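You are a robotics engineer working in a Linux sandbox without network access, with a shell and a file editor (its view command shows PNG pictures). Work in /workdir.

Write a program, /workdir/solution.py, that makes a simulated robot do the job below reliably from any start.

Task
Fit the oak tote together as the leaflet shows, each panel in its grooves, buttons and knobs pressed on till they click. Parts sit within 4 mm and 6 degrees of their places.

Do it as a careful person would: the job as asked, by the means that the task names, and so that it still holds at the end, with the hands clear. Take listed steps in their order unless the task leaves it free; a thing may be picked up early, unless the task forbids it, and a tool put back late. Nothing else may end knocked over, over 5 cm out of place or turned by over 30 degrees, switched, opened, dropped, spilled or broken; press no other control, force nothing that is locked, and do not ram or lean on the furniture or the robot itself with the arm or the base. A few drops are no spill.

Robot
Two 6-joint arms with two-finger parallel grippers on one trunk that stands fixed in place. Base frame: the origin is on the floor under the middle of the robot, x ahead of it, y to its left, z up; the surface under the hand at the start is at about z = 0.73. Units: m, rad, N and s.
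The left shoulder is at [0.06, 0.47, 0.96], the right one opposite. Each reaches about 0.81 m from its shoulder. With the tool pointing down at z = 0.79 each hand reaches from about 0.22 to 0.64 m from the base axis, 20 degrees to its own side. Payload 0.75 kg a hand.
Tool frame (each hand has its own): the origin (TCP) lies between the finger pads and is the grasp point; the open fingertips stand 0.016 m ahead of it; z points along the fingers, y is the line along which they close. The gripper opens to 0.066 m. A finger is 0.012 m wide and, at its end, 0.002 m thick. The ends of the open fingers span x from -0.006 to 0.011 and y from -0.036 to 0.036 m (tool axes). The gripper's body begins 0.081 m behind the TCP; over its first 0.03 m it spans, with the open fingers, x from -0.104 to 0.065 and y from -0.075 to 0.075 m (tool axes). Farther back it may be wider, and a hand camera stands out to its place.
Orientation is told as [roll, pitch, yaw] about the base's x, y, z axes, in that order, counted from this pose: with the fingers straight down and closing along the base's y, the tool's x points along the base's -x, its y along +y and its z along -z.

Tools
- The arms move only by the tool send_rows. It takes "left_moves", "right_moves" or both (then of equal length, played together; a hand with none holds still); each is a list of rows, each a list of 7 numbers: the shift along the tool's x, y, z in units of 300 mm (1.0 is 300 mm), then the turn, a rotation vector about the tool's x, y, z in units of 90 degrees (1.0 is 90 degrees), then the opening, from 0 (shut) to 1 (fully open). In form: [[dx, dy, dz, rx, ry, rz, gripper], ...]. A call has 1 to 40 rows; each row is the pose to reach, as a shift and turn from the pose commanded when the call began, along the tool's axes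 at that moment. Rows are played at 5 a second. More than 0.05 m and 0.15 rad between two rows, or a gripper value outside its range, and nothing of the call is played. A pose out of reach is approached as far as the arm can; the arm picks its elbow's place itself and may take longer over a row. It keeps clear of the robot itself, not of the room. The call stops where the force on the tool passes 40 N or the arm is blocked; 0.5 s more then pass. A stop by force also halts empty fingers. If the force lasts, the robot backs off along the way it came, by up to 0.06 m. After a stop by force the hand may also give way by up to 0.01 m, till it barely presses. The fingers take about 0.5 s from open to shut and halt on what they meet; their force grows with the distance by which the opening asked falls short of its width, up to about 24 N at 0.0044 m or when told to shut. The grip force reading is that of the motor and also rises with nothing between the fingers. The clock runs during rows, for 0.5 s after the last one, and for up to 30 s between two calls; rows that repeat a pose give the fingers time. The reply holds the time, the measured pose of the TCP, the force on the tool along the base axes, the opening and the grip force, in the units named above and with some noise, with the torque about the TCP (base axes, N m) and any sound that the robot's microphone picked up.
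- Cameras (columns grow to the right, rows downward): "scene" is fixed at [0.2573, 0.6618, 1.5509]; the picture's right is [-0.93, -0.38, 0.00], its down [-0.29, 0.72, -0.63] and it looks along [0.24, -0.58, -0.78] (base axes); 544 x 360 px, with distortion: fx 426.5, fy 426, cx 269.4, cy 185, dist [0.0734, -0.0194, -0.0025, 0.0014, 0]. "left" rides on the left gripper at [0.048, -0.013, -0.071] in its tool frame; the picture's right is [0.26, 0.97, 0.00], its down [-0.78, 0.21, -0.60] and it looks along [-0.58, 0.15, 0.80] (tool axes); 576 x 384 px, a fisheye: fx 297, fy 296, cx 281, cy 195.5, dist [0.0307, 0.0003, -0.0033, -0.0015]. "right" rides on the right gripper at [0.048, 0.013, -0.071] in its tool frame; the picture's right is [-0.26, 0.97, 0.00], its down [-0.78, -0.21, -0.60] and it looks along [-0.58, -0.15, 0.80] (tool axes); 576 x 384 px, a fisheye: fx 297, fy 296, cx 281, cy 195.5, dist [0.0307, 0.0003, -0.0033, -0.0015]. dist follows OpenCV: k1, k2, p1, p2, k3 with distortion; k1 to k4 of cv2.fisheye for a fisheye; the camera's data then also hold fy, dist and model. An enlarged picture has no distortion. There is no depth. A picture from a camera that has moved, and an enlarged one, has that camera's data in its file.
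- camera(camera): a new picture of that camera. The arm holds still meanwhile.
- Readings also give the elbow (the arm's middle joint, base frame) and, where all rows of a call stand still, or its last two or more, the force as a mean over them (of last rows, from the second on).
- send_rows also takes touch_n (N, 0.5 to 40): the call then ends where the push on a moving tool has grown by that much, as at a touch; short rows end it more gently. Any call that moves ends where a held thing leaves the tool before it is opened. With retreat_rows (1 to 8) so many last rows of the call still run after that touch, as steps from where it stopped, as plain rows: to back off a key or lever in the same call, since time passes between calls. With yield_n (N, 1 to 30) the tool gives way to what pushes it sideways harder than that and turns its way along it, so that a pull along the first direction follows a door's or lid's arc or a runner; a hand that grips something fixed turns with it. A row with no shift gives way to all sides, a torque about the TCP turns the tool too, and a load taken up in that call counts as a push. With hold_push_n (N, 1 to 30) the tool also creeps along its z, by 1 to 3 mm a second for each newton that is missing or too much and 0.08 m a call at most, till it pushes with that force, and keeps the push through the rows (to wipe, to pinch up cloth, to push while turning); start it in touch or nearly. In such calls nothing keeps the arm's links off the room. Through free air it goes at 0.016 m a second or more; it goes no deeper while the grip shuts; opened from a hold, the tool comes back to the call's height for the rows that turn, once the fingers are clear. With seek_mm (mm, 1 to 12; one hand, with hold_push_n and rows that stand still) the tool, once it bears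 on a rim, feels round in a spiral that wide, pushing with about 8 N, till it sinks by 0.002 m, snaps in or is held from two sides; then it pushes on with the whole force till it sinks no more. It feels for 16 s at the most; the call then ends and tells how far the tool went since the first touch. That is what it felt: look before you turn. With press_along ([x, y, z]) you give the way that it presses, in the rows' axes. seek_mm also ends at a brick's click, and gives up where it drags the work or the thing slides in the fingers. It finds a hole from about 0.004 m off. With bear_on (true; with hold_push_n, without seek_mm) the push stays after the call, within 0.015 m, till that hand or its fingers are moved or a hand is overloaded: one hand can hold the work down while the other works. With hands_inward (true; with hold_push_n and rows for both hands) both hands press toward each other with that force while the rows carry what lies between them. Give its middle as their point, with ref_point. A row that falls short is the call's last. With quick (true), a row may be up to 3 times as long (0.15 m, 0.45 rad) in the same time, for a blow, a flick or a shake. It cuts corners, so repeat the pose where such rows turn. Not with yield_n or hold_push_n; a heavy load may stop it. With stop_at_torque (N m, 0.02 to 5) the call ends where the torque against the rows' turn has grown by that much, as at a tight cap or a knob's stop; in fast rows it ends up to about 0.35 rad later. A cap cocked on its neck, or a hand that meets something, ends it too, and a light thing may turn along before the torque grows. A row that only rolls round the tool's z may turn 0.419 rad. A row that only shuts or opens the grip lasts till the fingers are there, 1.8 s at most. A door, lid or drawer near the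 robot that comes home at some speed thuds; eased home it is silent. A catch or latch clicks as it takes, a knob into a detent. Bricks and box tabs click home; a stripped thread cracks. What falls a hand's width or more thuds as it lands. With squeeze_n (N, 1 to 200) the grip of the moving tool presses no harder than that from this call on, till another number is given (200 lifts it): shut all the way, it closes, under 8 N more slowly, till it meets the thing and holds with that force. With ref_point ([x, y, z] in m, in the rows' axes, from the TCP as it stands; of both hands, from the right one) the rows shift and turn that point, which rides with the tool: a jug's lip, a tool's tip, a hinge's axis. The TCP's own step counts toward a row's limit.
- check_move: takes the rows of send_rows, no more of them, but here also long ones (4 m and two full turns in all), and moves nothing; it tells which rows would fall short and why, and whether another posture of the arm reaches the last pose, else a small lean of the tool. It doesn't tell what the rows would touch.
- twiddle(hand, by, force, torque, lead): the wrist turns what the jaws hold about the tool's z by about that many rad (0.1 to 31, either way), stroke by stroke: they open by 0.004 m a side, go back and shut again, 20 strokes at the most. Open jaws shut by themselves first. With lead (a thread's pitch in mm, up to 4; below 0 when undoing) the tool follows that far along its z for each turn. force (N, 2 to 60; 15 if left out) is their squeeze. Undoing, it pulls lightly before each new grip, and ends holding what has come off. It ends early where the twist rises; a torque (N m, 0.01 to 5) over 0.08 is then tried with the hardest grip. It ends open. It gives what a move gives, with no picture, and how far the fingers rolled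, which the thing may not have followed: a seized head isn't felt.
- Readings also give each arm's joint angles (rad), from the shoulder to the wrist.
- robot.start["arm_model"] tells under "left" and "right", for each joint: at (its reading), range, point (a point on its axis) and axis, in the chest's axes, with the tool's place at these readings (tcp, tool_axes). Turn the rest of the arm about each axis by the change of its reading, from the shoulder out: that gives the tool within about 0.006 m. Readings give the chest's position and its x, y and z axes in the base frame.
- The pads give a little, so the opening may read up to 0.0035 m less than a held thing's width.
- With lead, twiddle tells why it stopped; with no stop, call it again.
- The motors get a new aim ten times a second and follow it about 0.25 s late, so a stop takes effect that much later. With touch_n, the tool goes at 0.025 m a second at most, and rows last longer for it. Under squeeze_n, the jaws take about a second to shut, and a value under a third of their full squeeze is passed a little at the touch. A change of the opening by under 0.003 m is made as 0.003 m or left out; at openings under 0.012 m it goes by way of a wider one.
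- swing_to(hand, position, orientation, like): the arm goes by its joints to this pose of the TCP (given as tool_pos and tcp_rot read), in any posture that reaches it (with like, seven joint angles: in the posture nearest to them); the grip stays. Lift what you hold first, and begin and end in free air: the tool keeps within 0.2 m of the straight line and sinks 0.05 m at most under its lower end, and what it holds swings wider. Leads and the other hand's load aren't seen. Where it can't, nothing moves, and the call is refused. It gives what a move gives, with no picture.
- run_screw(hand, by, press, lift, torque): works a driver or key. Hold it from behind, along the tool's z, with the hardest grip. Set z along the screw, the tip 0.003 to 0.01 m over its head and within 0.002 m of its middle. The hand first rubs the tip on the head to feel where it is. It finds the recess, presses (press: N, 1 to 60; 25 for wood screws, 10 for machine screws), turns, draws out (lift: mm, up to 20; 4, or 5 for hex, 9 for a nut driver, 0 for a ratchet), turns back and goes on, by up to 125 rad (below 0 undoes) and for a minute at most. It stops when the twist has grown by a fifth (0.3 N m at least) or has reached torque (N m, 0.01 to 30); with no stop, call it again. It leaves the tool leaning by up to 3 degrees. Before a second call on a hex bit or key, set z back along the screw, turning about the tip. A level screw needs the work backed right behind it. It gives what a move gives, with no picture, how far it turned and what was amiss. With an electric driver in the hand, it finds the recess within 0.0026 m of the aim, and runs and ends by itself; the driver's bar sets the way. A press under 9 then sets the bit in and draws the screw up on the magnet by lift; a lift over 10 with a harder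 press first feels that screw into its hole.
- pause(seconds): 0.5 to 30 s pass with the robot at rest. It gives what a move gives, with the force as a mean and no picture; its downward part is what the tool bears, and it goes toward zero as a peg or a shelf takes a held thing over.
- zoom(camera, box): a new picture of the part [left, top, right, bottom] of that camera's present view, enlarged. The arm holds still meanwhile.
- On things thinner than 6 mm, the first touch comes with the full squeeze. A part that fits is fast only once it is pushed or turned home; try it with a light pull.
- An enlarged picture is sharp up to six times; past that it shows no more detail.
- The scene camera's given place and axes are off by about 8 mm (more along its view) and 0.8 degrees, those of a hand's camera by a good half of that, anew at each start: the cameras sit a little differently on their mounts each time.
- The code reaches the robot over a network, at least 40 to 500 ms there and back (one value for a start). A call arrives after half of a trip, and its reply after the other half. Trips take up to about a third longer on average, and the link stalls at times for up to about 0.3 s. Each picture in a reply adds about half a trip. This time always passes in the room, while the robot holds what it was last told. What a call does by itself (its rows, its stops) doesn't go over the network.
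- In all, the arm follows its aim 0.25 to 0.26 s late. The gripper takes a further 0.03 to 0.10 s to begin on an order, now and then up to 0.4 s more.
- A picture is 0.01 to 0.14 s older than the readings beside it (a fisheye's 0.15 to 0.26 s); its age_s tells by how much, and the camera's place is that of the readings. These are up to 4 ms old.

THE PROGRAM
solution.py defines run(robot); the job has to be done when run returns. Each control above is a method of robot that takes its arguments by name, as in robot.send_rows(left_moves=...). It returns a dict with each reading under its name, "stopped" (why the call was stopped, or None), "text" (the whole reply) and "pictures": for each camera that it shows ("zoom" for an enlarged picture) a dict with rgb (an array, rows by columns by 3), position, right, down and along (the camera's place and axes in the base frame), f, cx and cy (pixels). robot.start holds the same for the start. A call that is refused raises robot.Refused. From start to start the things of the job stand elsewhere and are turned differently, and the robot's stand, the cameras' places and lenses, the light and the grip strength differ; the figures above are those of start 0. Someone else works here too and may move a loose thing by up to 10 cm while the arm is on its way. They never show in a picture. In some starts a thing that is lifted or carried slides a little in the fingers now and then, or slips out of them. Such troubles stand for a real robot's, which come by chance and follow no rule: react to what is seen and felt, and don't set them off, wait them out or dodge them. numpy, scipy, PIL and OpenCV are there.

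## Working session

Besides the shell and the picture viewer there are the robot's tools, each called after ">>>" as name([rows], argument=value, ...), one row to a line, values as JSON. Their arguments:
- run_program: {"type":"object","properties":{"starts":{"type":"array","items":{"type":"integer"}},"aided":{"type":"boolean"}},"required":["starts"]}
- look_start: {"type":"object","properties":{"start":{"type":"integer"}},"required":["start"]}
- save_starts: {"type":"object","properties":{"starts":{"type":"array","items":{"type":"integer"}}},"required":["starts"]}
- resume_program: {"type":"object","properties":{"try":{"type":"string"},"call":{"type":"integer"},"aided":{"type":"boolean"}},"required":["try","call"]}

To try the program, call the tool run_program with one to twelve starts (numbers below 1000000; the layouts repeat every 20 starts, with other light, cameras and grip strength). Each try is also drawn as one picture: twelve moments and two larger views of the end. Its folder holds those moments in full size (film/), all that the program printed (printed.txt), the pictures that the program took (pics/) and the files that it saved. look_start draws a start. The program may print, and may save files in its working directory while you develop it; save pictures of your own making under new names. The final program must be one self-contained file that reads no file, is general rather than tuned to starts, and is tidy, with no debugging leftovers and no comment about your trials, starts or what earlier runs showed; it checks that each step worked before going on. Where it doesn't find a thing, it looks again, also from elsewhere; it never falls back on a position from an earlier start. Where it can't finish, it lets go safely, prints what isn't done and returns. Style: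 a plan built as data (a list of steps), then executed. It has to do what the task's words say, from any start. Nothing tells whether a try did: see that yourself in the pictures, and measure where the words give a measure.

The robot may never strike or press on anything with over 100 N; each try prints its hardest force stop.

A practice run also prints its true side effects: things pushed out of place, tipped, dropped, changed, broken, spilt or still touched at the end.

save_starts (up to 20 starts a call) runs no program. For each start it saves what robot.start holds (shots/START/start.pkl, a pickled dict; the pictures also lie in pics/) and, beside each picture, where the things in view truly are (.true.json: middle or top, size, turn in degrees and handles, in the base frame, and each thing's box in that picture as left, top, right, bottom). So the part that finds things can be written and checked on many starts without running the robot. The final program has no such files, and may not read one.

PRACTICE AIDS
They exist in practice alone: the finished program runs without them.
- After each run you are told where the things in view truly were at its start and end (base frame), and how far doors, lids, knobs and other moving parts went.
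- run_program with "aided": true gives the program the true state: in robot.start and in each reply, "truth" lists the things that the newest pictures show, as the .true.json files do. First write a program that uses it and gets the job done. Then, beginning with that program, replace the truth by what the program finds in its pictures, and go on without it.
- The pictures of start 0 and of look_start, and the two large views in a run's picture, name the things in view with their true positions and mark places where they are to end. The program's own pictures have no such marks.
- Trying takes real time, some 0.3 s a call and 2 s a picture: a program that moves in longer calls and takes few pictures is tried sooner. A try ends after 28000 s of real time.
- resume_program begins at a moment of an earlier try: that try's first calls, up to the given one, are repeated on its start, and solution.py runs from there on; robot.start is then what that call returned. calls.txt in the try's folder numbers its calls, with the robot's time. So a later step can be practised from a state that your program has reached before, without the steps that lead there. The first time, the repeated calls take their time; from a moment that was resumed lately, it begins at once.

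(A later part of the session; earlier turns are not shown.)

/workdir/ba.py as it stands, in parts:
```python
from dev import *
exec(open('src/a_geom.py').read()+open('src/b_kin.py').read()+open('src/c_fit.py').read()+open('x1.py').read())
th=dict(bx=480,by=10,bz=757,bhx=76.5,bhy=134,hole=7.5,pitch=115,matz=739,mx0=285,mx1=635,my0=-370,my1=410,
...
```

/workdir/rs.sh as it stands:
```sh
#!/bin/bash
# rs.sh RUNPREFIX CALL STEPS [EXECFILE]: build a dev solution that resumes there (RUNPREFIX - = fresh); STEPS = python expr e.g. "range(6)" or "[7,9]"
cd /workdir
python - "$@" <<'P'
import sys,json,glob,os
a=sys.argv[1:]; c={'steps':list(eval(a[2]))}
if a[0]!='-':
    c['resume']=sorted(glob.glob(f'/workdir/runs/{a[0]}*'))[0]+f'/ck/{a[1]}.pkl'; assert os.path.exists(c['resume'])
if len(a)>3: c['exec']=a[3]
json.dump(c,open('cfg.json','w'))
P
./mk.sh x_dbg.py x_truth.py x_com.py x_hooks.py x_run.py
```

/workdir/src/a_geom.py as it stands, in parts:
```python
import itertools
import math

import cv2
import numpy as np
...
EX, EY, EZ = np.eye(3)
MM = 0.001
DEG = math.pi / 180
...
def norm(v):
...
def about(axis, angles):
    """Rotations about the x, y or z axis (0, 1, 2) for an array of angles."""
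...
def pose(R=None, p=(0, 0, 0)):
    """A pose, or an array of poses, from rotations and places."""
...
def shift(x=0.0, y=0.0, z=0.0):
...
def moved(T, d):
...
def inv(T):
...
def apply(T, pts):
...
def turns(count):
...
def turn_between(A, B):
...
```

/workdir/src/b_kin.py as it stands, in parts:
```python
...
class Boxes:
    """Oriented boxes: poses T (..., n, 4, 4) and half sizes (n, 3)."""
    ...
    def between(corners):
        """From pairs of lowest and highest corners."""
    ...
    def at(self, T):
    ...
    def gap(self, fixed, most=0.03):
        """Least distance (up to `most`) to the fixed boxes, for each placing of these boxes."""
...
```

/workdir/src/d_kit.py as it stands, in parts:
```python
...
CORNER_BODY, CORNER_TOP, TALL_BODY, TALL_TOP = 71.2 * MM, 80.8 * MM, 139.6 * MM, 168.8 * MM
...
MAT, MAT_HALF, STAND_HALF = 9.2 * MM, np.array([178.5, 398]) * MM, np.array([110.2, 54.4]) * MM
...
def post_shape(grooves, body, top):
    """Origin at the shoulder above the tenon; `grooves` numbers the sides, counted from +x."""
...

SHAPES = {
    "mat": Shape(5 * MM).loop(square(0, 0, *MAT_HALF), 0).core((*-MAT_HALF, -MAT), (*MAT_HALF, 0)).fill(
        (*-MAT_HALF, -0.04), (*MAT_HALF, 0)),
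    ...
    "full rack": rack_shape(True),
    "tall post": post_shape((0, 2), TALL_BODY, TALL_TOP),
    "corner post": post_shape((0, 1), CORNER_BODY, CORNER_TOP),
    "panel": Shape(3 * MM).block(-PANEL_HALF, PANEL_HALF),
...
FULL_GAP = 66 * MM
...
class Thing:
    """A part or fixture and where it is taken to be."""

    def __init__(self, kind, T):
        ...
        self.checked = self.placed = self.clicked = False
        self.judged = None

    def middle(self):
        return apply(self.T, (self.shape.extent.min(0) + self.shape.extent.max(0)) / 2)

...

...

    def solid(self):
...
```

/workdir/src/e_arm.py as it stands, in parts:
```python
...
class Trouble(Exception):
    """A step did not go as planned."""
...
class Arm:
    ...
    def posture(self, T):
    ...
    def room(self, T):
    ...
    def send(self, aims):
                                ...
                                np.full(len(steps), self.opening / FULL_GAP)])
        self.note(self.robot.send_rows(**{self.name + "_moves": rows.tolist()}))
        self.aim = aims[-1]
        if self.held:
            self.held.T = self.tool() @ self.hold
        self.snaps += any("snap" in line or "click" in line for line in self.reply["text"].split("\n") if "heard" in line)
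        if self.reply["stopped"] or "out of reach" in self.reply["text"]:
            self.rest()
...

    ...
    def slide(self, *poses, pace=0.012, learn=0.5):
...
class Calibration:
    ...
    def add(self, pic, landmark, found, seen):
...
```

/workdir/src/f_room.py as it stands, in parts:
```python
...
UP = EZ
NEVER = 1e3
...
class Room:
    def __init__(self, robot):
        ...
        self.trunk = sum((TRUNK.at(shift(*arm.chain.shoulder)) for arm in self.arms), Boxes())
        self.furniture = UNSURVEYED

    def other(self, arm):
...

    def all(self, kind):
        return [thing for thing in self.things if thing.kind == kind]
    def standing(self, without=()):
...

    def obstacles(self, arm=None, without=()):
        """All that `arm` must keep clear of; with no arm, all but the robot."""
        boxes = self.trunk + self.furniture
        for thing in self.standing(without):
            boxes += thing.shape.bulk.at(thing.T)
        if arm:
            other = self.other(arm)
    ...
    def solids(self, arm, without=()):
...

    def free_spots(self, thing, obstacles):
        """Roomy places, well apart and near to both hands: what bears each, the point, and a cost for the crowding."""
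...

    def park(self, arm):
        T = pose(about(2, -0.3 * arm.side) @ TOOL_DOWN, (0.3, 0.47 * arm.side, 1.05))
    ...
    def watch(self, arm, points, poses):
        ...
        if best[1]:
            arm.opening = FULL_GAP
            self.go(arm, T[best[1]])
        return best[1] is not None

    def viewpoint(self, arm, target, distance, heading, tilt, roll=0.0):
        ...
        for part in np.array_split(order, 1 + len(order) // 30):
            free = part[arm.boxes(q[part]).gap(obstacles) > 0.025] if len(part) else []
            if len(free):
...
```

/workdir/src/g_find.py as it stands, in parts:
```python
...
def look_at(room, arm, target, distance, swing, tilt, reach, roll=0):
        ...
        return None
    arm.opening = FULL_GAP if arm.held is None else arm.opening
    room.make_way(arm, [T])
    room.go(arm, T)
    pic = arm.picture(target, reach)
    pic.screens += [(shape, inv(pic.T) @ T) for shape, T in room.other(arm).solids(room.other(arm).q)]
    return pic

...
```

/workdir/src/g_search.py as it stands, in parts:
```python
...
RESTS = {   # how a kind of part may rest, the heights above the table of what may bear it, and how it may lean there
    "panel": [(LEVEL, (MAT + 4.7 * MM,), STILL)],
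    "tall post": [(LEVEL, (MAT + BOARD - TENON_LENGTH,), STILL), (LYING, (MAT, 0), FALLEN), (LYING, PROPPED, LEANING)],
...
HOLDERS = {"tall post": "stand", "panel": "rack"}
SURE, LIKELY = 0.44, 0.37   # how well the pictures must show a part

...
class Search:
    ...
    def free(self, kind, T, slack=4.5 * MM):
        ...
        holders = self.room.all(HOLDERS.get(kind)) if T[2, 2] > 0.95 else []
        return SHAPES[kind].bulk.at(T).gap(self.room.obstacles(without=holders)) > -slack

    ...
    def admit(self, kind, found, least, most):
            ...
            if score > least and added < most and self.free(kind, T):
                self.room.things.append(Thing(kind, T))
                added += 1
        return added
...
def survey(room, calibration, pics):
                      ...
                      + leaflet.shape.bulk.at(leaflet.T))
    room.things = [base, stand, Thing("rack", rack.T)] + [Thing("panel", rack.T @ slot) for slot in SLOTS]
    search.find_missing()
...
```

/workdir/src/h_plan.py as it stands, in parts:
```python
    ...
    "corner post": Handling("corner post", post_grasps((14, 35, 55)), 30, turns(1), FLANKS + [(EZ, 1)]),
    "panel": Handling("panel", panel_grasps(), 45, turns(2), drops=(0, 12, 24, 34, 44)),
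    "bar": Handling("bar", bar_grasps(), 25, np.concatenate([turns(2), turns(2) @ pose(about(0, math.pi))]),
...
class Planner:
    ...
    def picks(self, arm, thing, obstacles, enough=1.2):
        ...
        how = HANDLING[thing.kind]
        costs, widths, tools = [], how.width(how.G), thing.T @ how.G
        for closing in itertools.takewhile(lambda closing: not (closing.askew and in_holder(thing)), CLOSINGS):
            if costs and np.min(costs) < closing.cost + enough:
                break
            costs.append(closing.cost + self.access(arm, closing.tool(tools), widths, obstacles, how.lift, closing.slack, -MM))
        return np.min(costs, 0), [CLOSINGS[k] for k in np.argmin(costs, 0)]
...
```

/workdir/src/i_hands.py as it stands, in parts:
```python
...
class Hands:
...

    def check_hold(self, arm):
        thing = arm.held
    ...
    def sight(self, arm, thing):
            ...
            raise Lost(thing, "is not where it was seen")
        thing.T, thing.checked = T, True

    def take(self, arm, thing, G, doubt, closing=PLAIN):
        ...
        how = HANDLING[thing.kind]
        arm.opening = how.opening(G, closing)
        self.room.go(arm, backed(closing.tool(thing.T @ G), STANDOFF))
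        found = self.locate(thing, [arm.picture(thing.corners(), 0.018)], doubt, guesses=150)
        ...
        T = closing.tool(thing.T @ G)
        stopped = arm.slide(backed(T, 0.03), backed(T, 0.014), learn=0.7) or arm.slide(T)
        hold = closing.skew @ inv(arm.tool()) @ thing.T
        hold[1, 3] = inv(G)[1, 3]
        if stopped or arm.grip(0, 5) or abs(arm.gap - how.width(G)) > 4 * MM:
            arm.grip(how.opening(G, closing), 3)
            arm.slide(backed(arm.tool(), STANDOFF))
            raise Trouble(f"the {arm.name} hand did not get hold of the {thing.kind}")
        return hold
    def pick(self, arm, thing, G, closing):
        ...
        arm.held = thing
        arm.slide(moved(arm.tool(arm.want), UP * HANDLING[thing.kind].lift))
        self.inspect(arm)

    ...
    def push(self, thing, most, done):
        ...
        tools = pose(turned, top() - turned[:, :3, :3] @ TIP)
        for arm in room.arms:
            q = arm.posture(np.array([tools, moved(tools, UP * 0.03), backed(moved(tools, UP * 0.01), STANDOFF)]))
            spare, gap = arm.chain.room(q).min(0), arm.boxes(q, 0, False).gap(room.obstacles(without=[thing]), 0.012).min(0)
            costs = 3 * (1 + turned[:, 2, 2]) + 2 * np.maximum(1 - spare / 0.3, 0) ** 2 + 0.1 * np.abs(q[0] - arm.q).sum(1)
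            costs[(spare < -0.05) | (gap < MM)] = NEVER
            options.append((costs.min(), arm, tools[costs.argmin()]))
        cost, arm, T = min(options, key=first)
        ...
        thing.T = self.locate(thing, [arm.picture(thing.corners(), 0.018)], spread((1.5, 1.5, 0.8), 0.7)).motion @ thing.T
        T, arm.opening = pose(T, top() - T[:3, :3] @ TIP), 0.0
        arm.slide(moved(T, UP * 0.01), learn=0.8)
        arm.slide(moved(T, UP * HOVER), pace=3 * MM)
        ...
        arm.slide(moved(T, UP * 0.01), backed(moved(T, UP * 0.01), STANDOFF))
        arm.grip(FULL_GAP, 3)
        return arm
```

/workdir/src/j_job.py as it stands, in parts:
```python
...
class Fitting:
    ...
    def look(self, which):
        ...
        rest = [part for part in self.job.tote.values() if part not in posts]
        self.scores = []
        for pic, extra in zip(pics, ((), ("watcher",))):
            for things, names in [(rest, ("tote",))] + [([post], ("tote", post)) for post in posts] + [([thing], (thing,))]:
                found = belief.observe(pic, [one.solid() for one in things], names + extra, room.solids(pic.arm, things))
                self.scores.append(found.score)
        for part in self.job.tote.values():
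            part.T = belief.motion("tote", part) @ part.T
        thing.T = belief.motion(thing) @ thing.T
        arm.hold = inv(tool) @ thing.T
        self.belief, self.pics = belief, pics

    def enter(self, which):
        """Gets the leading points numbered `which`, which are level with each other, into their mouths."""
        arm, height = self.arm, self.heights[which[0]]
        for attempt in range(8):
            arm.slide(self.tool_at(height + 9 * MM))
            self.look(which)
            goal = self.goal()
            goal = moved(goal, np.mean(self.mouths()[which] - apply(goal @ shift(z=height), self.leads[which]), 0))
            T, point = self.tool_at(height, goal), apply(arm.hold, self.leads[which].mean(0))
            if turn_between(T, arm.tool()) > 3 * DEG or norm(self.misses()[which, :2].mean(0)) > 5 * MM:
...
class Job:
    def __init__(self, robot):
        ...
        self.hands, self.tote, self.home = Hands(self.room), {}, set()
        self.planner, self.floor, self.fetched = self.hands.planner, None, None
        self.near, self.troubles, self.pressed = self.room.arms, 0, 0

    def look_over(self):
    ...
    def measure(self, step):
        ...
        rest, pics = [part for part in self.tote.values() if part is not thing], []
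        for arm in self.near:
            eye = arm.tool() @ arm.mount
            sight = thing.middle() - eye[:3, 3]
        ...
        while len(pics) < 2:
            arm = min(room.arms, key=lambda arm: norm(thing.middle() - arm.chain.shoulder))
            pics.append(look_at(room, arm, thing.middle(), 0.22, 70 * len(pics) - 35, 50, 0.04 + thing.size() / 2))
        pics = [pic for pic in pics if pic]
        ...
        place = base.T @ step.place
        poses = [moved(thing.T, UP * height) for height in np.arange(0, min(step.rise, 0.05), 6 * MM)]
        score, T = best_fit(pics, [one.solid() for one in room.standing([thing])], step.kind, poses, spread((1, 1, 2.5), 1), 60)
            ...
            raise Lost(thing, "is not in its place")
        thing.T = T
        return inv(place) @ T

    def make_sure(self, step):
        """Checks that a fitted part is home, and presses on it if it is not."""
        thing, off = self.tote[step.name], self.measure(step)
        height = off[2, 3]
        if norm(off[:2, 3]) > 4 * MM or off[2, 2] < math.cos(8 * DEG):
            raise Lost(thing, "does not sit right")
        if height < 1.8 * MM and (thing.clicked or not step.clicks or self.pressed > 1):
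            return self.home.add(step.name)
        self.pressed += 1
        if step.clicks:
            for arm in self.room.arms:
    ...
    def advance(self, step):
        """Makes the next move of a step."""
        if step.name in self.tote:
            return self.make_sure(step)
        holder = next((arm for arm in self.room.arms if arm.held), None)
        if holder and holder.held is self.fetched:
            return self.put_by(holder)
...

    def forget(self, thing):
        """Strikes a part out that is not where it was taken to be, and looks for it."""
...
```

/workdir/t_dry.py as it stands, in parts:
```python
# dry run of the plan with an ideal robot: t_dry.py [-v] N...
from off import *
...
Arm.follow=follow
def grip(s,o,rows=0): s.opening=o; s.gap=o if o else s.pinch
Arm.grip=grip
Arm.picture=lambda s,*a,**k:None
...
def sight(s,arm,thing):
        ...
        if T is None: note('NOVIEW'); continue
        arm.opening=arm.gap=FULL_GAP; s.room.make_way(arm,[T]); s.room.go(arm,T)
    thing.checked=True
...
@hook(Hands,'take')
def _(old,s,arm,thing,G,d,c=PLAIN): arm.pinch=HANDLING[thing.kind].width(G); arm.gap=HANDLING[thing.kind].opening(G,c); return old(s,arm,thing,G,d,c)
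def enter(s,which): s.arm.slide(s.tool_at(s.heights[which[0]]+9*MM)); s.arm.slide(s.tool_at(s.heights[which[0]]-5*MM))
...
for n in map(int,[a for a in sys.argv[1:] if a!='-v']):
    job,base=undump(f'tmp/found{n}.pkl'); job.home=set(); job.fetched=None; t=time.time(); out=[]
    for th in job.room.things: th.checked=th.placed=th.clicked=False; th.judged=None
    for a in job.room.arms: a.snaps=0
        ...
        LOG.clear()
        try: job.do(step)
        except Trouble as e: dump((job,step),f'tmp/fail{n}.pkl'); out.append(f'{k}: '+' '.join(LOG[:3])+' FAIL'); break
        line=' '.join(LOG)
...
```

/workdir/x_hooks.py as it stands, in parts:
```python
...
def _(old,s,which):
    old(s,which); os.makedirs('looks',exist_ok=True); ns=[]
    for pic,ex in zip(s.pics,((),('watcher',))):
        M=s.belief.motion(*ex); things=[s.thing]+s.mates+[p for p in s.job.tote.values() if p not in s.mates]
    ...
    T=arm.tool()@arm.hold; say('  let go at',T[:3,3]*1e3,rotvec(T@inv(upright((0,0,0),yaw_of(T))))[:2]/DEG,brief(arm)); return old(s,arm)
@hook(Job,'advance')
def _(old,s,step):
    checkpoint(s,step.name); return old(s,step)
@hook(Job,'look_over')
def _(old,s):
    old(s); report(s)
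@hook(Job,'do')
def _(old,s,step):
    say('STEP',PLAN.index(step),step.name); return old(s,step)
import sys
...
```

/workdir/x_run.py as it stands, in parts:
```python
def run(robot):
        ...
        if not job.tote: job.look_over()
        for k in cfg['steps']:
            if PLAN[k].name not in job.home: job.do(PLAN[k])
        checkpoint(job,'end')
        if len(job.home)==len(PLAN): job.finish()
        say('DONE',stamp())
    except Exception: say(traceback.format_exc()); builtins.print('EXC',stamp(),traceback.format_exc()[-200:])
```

```bash
cd /workdir; export OMP_NUM_THREADS=1 OPENBLAS_NUM_THREADS=1; cat > tmp/ed.py <<'E'
def ed(p,*pairs):
    p='/workdir/'+p; s=open(p).read()
    for a,b in zip(pairs[::2],pairs[1::2]):
        assert s.count(a)==1,(p,s.count(a),a)
        s=s.replace(a,b)
    open(p,'w').write(s)
E
python - <<'E'
exec(open('/workdir/tmp/ed.py').read())
ed('src/a_geom.py','import math\n','import math\nfrom collections import Counter\n')
ed('src/d_kit.py',
'''SHAPES = {
''','''GROOVES = {"tall post": (0, 2), "corner post": (0, 1)}
SHAPES = {
''',
'post_shape((0, 2), ','post_shape(GROOVES["tall post"], ',
'post_shape((0, 1), ','post_shape(GROOVES["corner post"], ',
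'''    """A part or fixture and where it is taken to be."""
''','''    """A part or fixture and where it is taken to be; `signs` counts, side by side, the sightings of a groove."""
''',
'''        self.judged = None

''','''        self.judged, self.signs = None, np.zeros(4)

    def move_to(self, T):
        """Takes a new pose, in which the sides may be numbered differently."""
        self.T, self.signs = T, np.roll(self.signs, np.argmin(turn_between(T @ turns(4), self.T)))

    def misturned(self):
        """The number of quarter turns by which the grooves were seen to differ from where they are taken to be."""
        return int(np.argmax([sum(np.roll(self.signs, -k)[list(GROOVES.get(self.kind, ()))]) for k in range(4)]))

''')
ed('src/f_room.py',
'''        self.furniture = UNSURVEYED
''','''        self.furniture, self.fringe = UNSURVEYED, Boxes()
''',
'''    def all(self, kind):''','''    def idle(self):
        return [arm for arm in self.arms if not arm.held]

    def all(self, kind):''',
'''    def obstacles(self, arm=None, without=()):
        """All that `arm` must keep clear of; with no arm, all but the robot."""
        boxes = self.trunk + self.furniture
        for thing in self.standing(without):
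            boxes += thing.shape.bulk.at(thing.T)
''','''    def bodies(self, without=()):
        return sum((thing.shape.bulk.at(thing.T) for thing in self.standing(without)), self.furniture)

    def obstacles(self, arm=None, without=()):
        """All that `arm` must keep clear of; with no arm, all but the arms."""
        boxes = self.bodies(without) + self.trunk + self.fringe
''',
'''    def free_spots(self''','''    def way_up(self, thing, least):
        """How far a part has to be lifted to come free of all that stands about it."""
        rises = np.arange(least, 0.17, 0.01)
        gaps = thing.shape.bulk.at(moved(thing.T, np.outer(rises, UP))).gap(self.bodies([thing]))
        return rises[np.argmax(gaps > 2 * MM)]

    def free_spots(self''',
'''    def park(self, arm):''','''    def set_opening(self, arm, opening):
        """Opens or narrows empty fingers, after drawing them clear of whatever they stand beside."""
        if arm.held or abs(opening - arm.opening) < MM:
            return
        q, obstacles = np.vstack([arm.want, self.ways_out(arm, arm.want)]), self.obstacles(arm)
        gaps = np.min([arm.boxes(q, gap).gap(obstacles, 0.015) for gap in np.linspace(arm.gap, opening, 5)], 0)
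        best = np.argmax(gaps - 0.01 * np.linalg.norm((q - q[0]) * STRIDE, axis=1))
        if best:
            self.go(arm, arm.tool(q[best]))
        arm.grip(opening, 2)

    def park(self, arm):''',
'''            arm.opening = FULL_GAP
            self.go(arm, T[best[1]])''','''            self.set_opening(arm, FULL_GAP)
            self.go(arm, T[best[1]])''',
'arm.boxes(q[part]).gap(obstacles) > 0.025','arm.boxes(q[part], None if arm.held else FULL_GAP).gap(obstacles) > 0.025')
ed('src/g_find.py',
'''    arm.opening = FULL_GAP if arm.held is None else arm.opening
''','''    room.set_opening(arm, FULL_GAP)
''',
'''    pic.screens += [(shape, inv(pic.T) @ T) for shape, T in room.other(arm).solids(room.other(arm).q)]
''','''    solids = room.other(arm).solids(room.other(arm).q) + [one.held.solid() for one in room.arms if one.held]
    pic.screens += [(shape, inv(pic.T) @ T) for shape, T in solids]
''')
ed('src/g_search.py',
'''(LEVEL, (MAT + 4.7 * MM,), STILL)],''','''(LEVEL, (MAT + 4.7 * MM, MAT), STILL)],''',
'''gap(self.room.obstacles(without=holders)) > -slack''','''gap(self.room.bodies(holders)) > -slack''',
'''                self.room.things.append(Thing(kind, T))
''','''                thing, solids = Thing(kind, T), [one.solid() for one in self.room.standing()]
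                if kind in GROOVES:
                    thing.signs += np.sign(sum(groove_signs(pic, thing, solids) for pic in self.pics))
                self.room.things.append(thing)
''',
'''    room.things = [base, stand,''','''    room.fringe = FRINGE.at(mat.T)
    room.things = [base, stand,''',
'''SURE, LIKELY =''','''FRINGE = Boxes.between([[(x, side * (MAT_HALF[1] + y), -MAT), (0.6, side, z)] for side in (-1, 1)   # room that is left to
                        for x, y, z in ((-0.25, 0.1, 0.035), (MAT_HALF[0] + 0.05, 0.13, 0.115))])   # things beside the mat
SURE, LIKELY =''')
ed('src/h_plan.py',
'''        costs, widths, tools = [], how.width(how.G), thing.T @ how.G
''','''        costs, widths, tools, rise = [], how.width(how.G), thing.T @ how.G, self.room.way_up(thing, how.lift)
''',
'widths, obstacles, how.lift, closing.slack, -MM))','widths, obstacles, rise, closing.slack, -MM))',
'45, turns(2), drops=','45, turns(2), [(EZ, 40), (-EZ, 40), (EX, 60), (-EX, 60)], drops=')
ed('src/i_hands.py',
'''    def check_hold(self, arm):''','''    def read_grooves(self, thing, pics):
        for pic in pics if thing.kind in GROOVES else ():
            thing.signs += groove_signs(pic, thing, self.room.solids(pic.arm, [thing]))

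    def check_hold(self, arm):''',
'''        arm.hold = inv(tool) @ thing.T
        return found''','''        arm.hold = inv(tool) @ thing.T
        self.read_grooves(thing, [pic] * (found.score > 0.3))
        return found''',
'''        thing.T, thing.checked = T, True
''','''        thing.move_to(T)
        thing.checked = True
        self.read_grooves(thing, pics)
''',
'''        arm.opening = how.opening(G, closing)
        self.room.go(''','''        self.room.set_opening(arm, how.opening(G, closing))
        self.room.go(''',
'''        stopped = arm.slide(backed(T, 0.03), backed(T, 0.014), learn=0.7) or arm.slide(T)
        hold = closing.skew @ inv(arm.tool()) @ thing.T
        hold[1, 3] = inv(G)[1, 3]
        if stopped or arm.grip(0, 5) or''','''        astray = lambda: norm(apply(arm.tool(), PINCH) - apply(T, PINCH))
        stopped = arm.slide(backed(T, 0.03), backed(T, 0.014), learn=0.7) or arm.slide(T, learn=0.7)
        for _ in range(2):
            stopped = stopped or 1.5 * MM < astray() < 6 * MM and arm.slide(T, learn=0.7)
        hold = closing.skew @ inv(arm.tool()) @ thing.T
        hold[1, 3] = inv(G)[1, 3]
        if stopped or astray() > 4 * MM or arm.grip(0, 5) or''',
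'''            arm.slide(backed(arm.tool(), STANDOFF))
            raise Trouble(f"the {arm.name} hand did not''','''            arm.trim = np.zeros(6)
            arm.slide(backed(arm.tool(), STANDOFF))
            raise Trouble(f"the {arm.name} hand did not''',
'''UP * HANDLING[thing.kind].lift))
        self.inspect(arm)''','''UP * self.room.way_up(thing, HANDLING[thing.kind].lift)))
        self.inspect(arm)''',
'''        for arm in room.arms:
            q = arm.posture(np.array([tools, moved''','''        for arm in room.idle():
            q = arm.posture(np.array([tools, moved''',
'''            costs[(spare < -0.05) | (gap < MM)] = NEVER
''','''            costs[(spare < -0.05) | (gap < MM) | (arm.boxes(q[2], FULL_GAP).gap(room.obstacles()) < 5 * MM)] = NEVER
''',
'''        arm.opening = FULL_GAP
        room.go(arm, backed(moved(T, UP * 0.01), STANDOFF))
''','''        room.set_opening(arm, FULL_GAP)
        room.go(arm, backed(moved(T, UP * 0.01), STANDOFF))
''',
'''        T, arm.opening = pose(T, top() - T[:3, :3] @ TIP), 0.0
''','''        T = pose(T, top() - T[:3, :3] @ TIP)
        room.set_opening(arm, 0)
        room.go(arm, backed(moved(T, UP * 0.01), STANDOFF))
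''',
'''        arm.grip(FULL_GAP, 3)
        return arm''','''        room.set_opening(arm, FULL_GAP)
        return arm''')
ed('src/j_job.py',
'''        self.scores = []
        for pic, extra''','''        self.scores, shown = [], Counter()
        for pic, extra''',
'''                self.scores.append(found.score)
''','''                self.scores.append(found.score)
                shown[names[-1]] = max(shown[names[-1]], found.score)
''',
'''        self.belief, self.pics = belief, pics
''','''        self.belief, self.pics = belief, pics
        self.hands.read_grooves(thing, pics[1:])
        if thing.misturned():
            raise Trouble(f"the grooves of the {thing.kind} face the wrong way")
        for (name, _, _), mate in zip(self.step.mates, self.mates):
            if self.looks > 1 and mate in posts and shown[mate] < 0.27 and not mate.checked:
                mate.checked = True
                self.job.home.remove(name)
                raise Trouble(f"the {name} does not show in its place")
''',
'''            T, point = self.tool_at(height, goal), apply''','''            goal = goal @ shift(*(attempt > 1) * 0.7 * MM * about(2, 2.4 * attempt)[0])
            T, point = self.tool_at(height, goal), apply''',
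'''        self.near, self.troubles, self.pressed = self.room.arms, 0, 0
''','''        self.near, self.troubles = self.room.arms, 0
        self.moves, self.failures, self.presses = Counter(), Counter(), Counter()
''',
'''        for arm in self.near:
            eye =''','''        for arm in (arm for arm in self.near if not arm.held):
            eye =''',
'''            arm = min(room.arms, key=lambda arm: norm(thing.middle() - arm.chain.shoulder))
            pics.append''','''            arm = min(room.idle(), key=lambda arm: norm(thing.middle() - arm.chain.shoulder))
            pics.append''',
'''np.arange(0, min(step.rise, 0.05), 6 * MM)]''','''np.arange(0, min(step.rise, CORNER_BODY) + 3 * MM, 7 * MM)]''',
'''        thing.T = T
        return inv(place) @ T
''','''        thing.T = T
        self.hands.read_grooves(thing, pics)
        return inv(place) @ T
''',
'''        height = off[2, 3]
        if norm(off[:2, 3]) > 4 * MM or off[2, 2] < math.cos(8 * DEG):
            raise Lost(thing, "does not sit right")
        if height < 1.8 * MM and (thing.clicked or not step.clicks or self.pressed > 1):
            return self.home.add(step.name)
        self.pressed += 1
''','''        height, pressed = off[2, 3], self.presses[step.name]
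        askew = norm(off[:2, 3]) > 4 * MM or off[2, 2] < math.cos(8 * DEG) or thing.misturned()
        if not askew and height < 1.8 * MM and (thing.clicked or not step.clicks or pressed > 1):
            return self.home.add(step.name)
        if askew or pressed > 2 or height > min(step.rise, CORNER_BODY) - MM:
            self.strike_out(thing)
            raise Trouble(f"the {step.name} does not sit right")
        self.presses[step.name] += 1
''',
'''        """Makes the next move of a step."""
''','''        """Makes the next move of a step."""
        self.renumber()
''',
'''        if holder and holder.held is self.fetched:''','''        if holder and (holder.held is self.fetched or holder.held.kind != step.kind):''')
s=open('/workdir/src/j_job.py').read()
s=s[:s.index('    def forget(self, thing):')]+'''    def renumber(self):
        """Turns the loose posts, as they are taken to be, to where their grooves were seen."""
        for thing in (thing for thing in self.room.things if not thing.placed):
            turn = turns(4)[thing.misturned()]
            thing.move_to(thing.T @ turn)
            for arm in (arm for arm in self.room.arms if arm.held is thing):
                arm.hold = arm.hold @ turn

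    def strike_out(self, thing):
        """Counts a part as a loose one again."""
        thing.placed = thing.checked = False
        for name in [name for name, part in self.tote.items() if part is thing]:
            del self.tote[name], self.presses[name]
            self.home.discard(name)

    def do(self, step):
        """Makes one move of a step, and copes with what goes wrong in it."""
        self.troubles = self.failures[step.name]
        self.moves[step.name] += 1
        if self.troubles > 7 or self.moves[step.name] > 40:
            raise Trouble(f"the {step.name} failed too often")
        try:
            if self.astray is not None:
                near, self.astray = self.astray, None
                look_for_missing(self.room, near)
            self.advance(step)
        except Trouble as trouble:
            print(f"{step.name}: {trouble}")
            self.failures[step.name] += 1
            if isinstance(trouble, Lost) and not any(arm.held is trouble.thing for arm in self.room.arms):
                self.strike_out(trouble.thing)
                self.room.things.remove(trouble.thing)
                self.astray = trouble.thing.middle()

    def pending(self):
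        return [step for step in PLAN if step.name not in self.home]

    def finish(self):
        """Sets down whatever a hand still holds, and takes both hands clear."""
        for arm in self.room.arms:
            try:
                if arm.held:
                    self.put_by(arm)
                self.room.park(arm)
            except Trouble as trouble:
                print(f"The {arm.name} hand stays where it is: {trouble}")


def run(robot):
    job = Job(robot)
    try:
        job.look_over()
        while job.pending():
            job.do(job.pending()[0])
        print("The tote is fitted together.")
    except (Trouble, robot.Refused) as trouble:
        print(f"Stopped: {trouble}. Not done:", ", ".join(step.name for step in job.pending()))
    job.finish()
'''
s=s.replace('self.planner, self.floor, self.fetched = self.hands.planner, None, None','self.planner, self.floor, self.fetched, self.astray = self.hands.planner, None, None, None')
open('/workdir/src/j_job.py','w').write(s)
ed('src/e_arm.py','''        self.note(self.robot.send_rows(**{self.name + "_moves": rows.tolist()}))
''','''        try:
            self.note(self.robot.send_rows(**{self.name + "_moves": rows.tolist()}))
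        except self.robot.Refused as refusal:
            self.want, self.drive = self.q, np.zeros(6)
            raise Trouble(f"a move of the {self.name} hand was refused: {refusal}")
''')
ed('x_hooks.py','''@hook(Job,'do')
def _(old,s,step):
    say('STEP',PLAN.index(step),step.name); return old(s,step)''','''LASTSTEP=[None]
@hook(Job,'do')
def _(old,s,step):
    if step is not LASTSTEP[0]: say('STEP',PLAN.index(step),step.name,stamp())
    LASTSTEP[0]=step; checkpoint(s,step.name); return old(s,step)
_lfm=look_for_missing
def look_for_missing(room,near=None):
    m=missing(room); old=list(room.things)
    try: _lfm(room,near)
    finally:
        if m: say(stamp(),'searched',m,'found',[(t.kind,np.round(t.middle()*1e3),round(math.acos(min(1,t.T[2,2]))/DEG)) for t in room.things if t not in old])''',
'''@hook(Job,'advance')
def _(old,s,step):
    checkpoint(s,step.name); return old(s,step)
''','',
'''    old(s,which); os.makedirs('looks',exist_ok=True); ns=[]
''','''    s.pics=None
    try: old(s,which)
    finally:
        if s.pics: looked(s)
def looked(s):
    os.makedirs('looks',exist_ok=True); ns=[]
''')
ed('x_run.py','''        for k in cfg['steps']:
            if PLAN[k].name not in job.home: job.do(PLAN[k])
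''','''        todo=lambda:[PLAN[k] for k in cfg['steps'] if PLAN[k].name not in job.home]
        while todo(): job.do(todo()[0])
''',"say('DONE',stamp())","say('DONE',stamp()); builtins.print('DONE',stamp())")
ed('t_dry.py',"arm.opening=arm.gap=FULL_GAP; s.room","s.room.set_opening(arm,FULL_GAP); s.room",
"def grip(s,o,rows=0): s.opening=o; s.gap=o if o else s.pinch","def grip(s,o,rows=0): s.opening=o; s.gap=o if o else s.pinch\nHands.read_grooves=lambda *a:None",
" arm.gap=HANDLING[thing.kind].opening(G,c); return"," return",
"job.fetched=None; t=","job.fetched=job.astray=None; job.moves,job.failures,job.presses=Counter(),Counter(),Counter(); job.room.fringe=FRINGE.at(job.room.mat.T); t=",
"th.judged=None","th.judged=None; th.signs=np.zeros(4)",
"        try: job.do(step)\n","        try:\n            while step.name not in job.home: job.do(step)\n")
E
sed -n 1,12p src/j_job.py >/dev/null; (timeout 550 python t_dry.py 1 2 12 16 > tmp/d1.txt 2>&1 & timeout 550 python t_dry.py 0 3 18 19 > tmp/d2.txt 2>&1; wait); cut -c1-900 tmp/d1.txt tmp/d2.txt
```

```text
1 57s 5: L(0,55)t45 REST[301  63 756] R(0,35)t25 >
2 55s 6: R(40,25)t82 PASS(0,16)t55 > drop24 room0.07 | 8: R(-40,16)t15 > drop34 | 15: R(0,12)t30 skew[ 0. 18.]^ >
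12 81s 0: FETCH corner post R(0,55)t55 skew[-12.   0.] REST[341 -68 755] L(0,65)t78 PASS(0,122)t45 > | 4: L(0,55)t102 PASS(0,14)t140 PASS(0,35)t25 > | 6: R(40,25)t82 PASS(-14,16)t55 > drop34 room0.09 | 7: R(14,25)t45 > drop12 | 12: FETCH knob R(0,11)t130^ room-0.08 REST[328 -68 752]lying L(0,12)t30 > | 15: L(0,12)t40^ REST[342   2 739] R(0,12)t0 >
16 51s 2: L(0,55)t45 > room0.07 | 6: R(-40,25)t15 PASS(40,16)t55 > drop34 room0.09 | 8: R(14,16)t15 > drop24 | 13: L(0,12)t20^ REST[340  75 758] R(0,12)t20^ > | 15: L(0,8)t65^ room0.04 REST[340  75 758]lean R(0,12)t20^ >
0 69s 5: L(0,35)t45 REST[301 115 757] R(0,35)t25 > | 13: L(0,12)t0 REST[301 115 741] R(0,12)t30^ >
3 59s 1: R(0,122)t65 room0.03 > | 6: R(0,25)t15 > drop44 gap2.5 | 15: L(0,12)t40^ REST[346  24 759] R(0,12)t0 > | 16: L(-58,0)t90 skew[-12.   0.]^| PASS(0,0)t15 >
18 51s 1: R(0,122)t65 room0.03 > | 2: R(0,55)t15 room-0.07 > | 3: R(0,55)t15 skew[-12.   0.] > | 5: L(0,55)t45 REST[343 -43 757] R(0,35)t15 > | 6: R(0,25)t15 > drop44 gap2.5 | 13: R(0,12)t30^ room0.01 > | 15: L(0,12)t30^ REST[347  28 760] R(0,12)t0 >
19 46s 2: L(0,55)t45 > room0.07 | 5: L(0,55)t55 REST[348 -59 756] R(0,35)t25 > | 6: R(0,25)t0 PASS(-40,25)t65 > drop44 room-0.01 | 10: R(14,25)t45 > drop12 | 13: L(0,12)t0 REST[359 -19 739] R(0,12)t0 > | 15: L(0,12)t40^ REST[348 -59 739] R(0,12)t0 >
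```

```bash
cd /workdir
./rs.sh - 0 "range(19)"
```

```text
02:51:55
```

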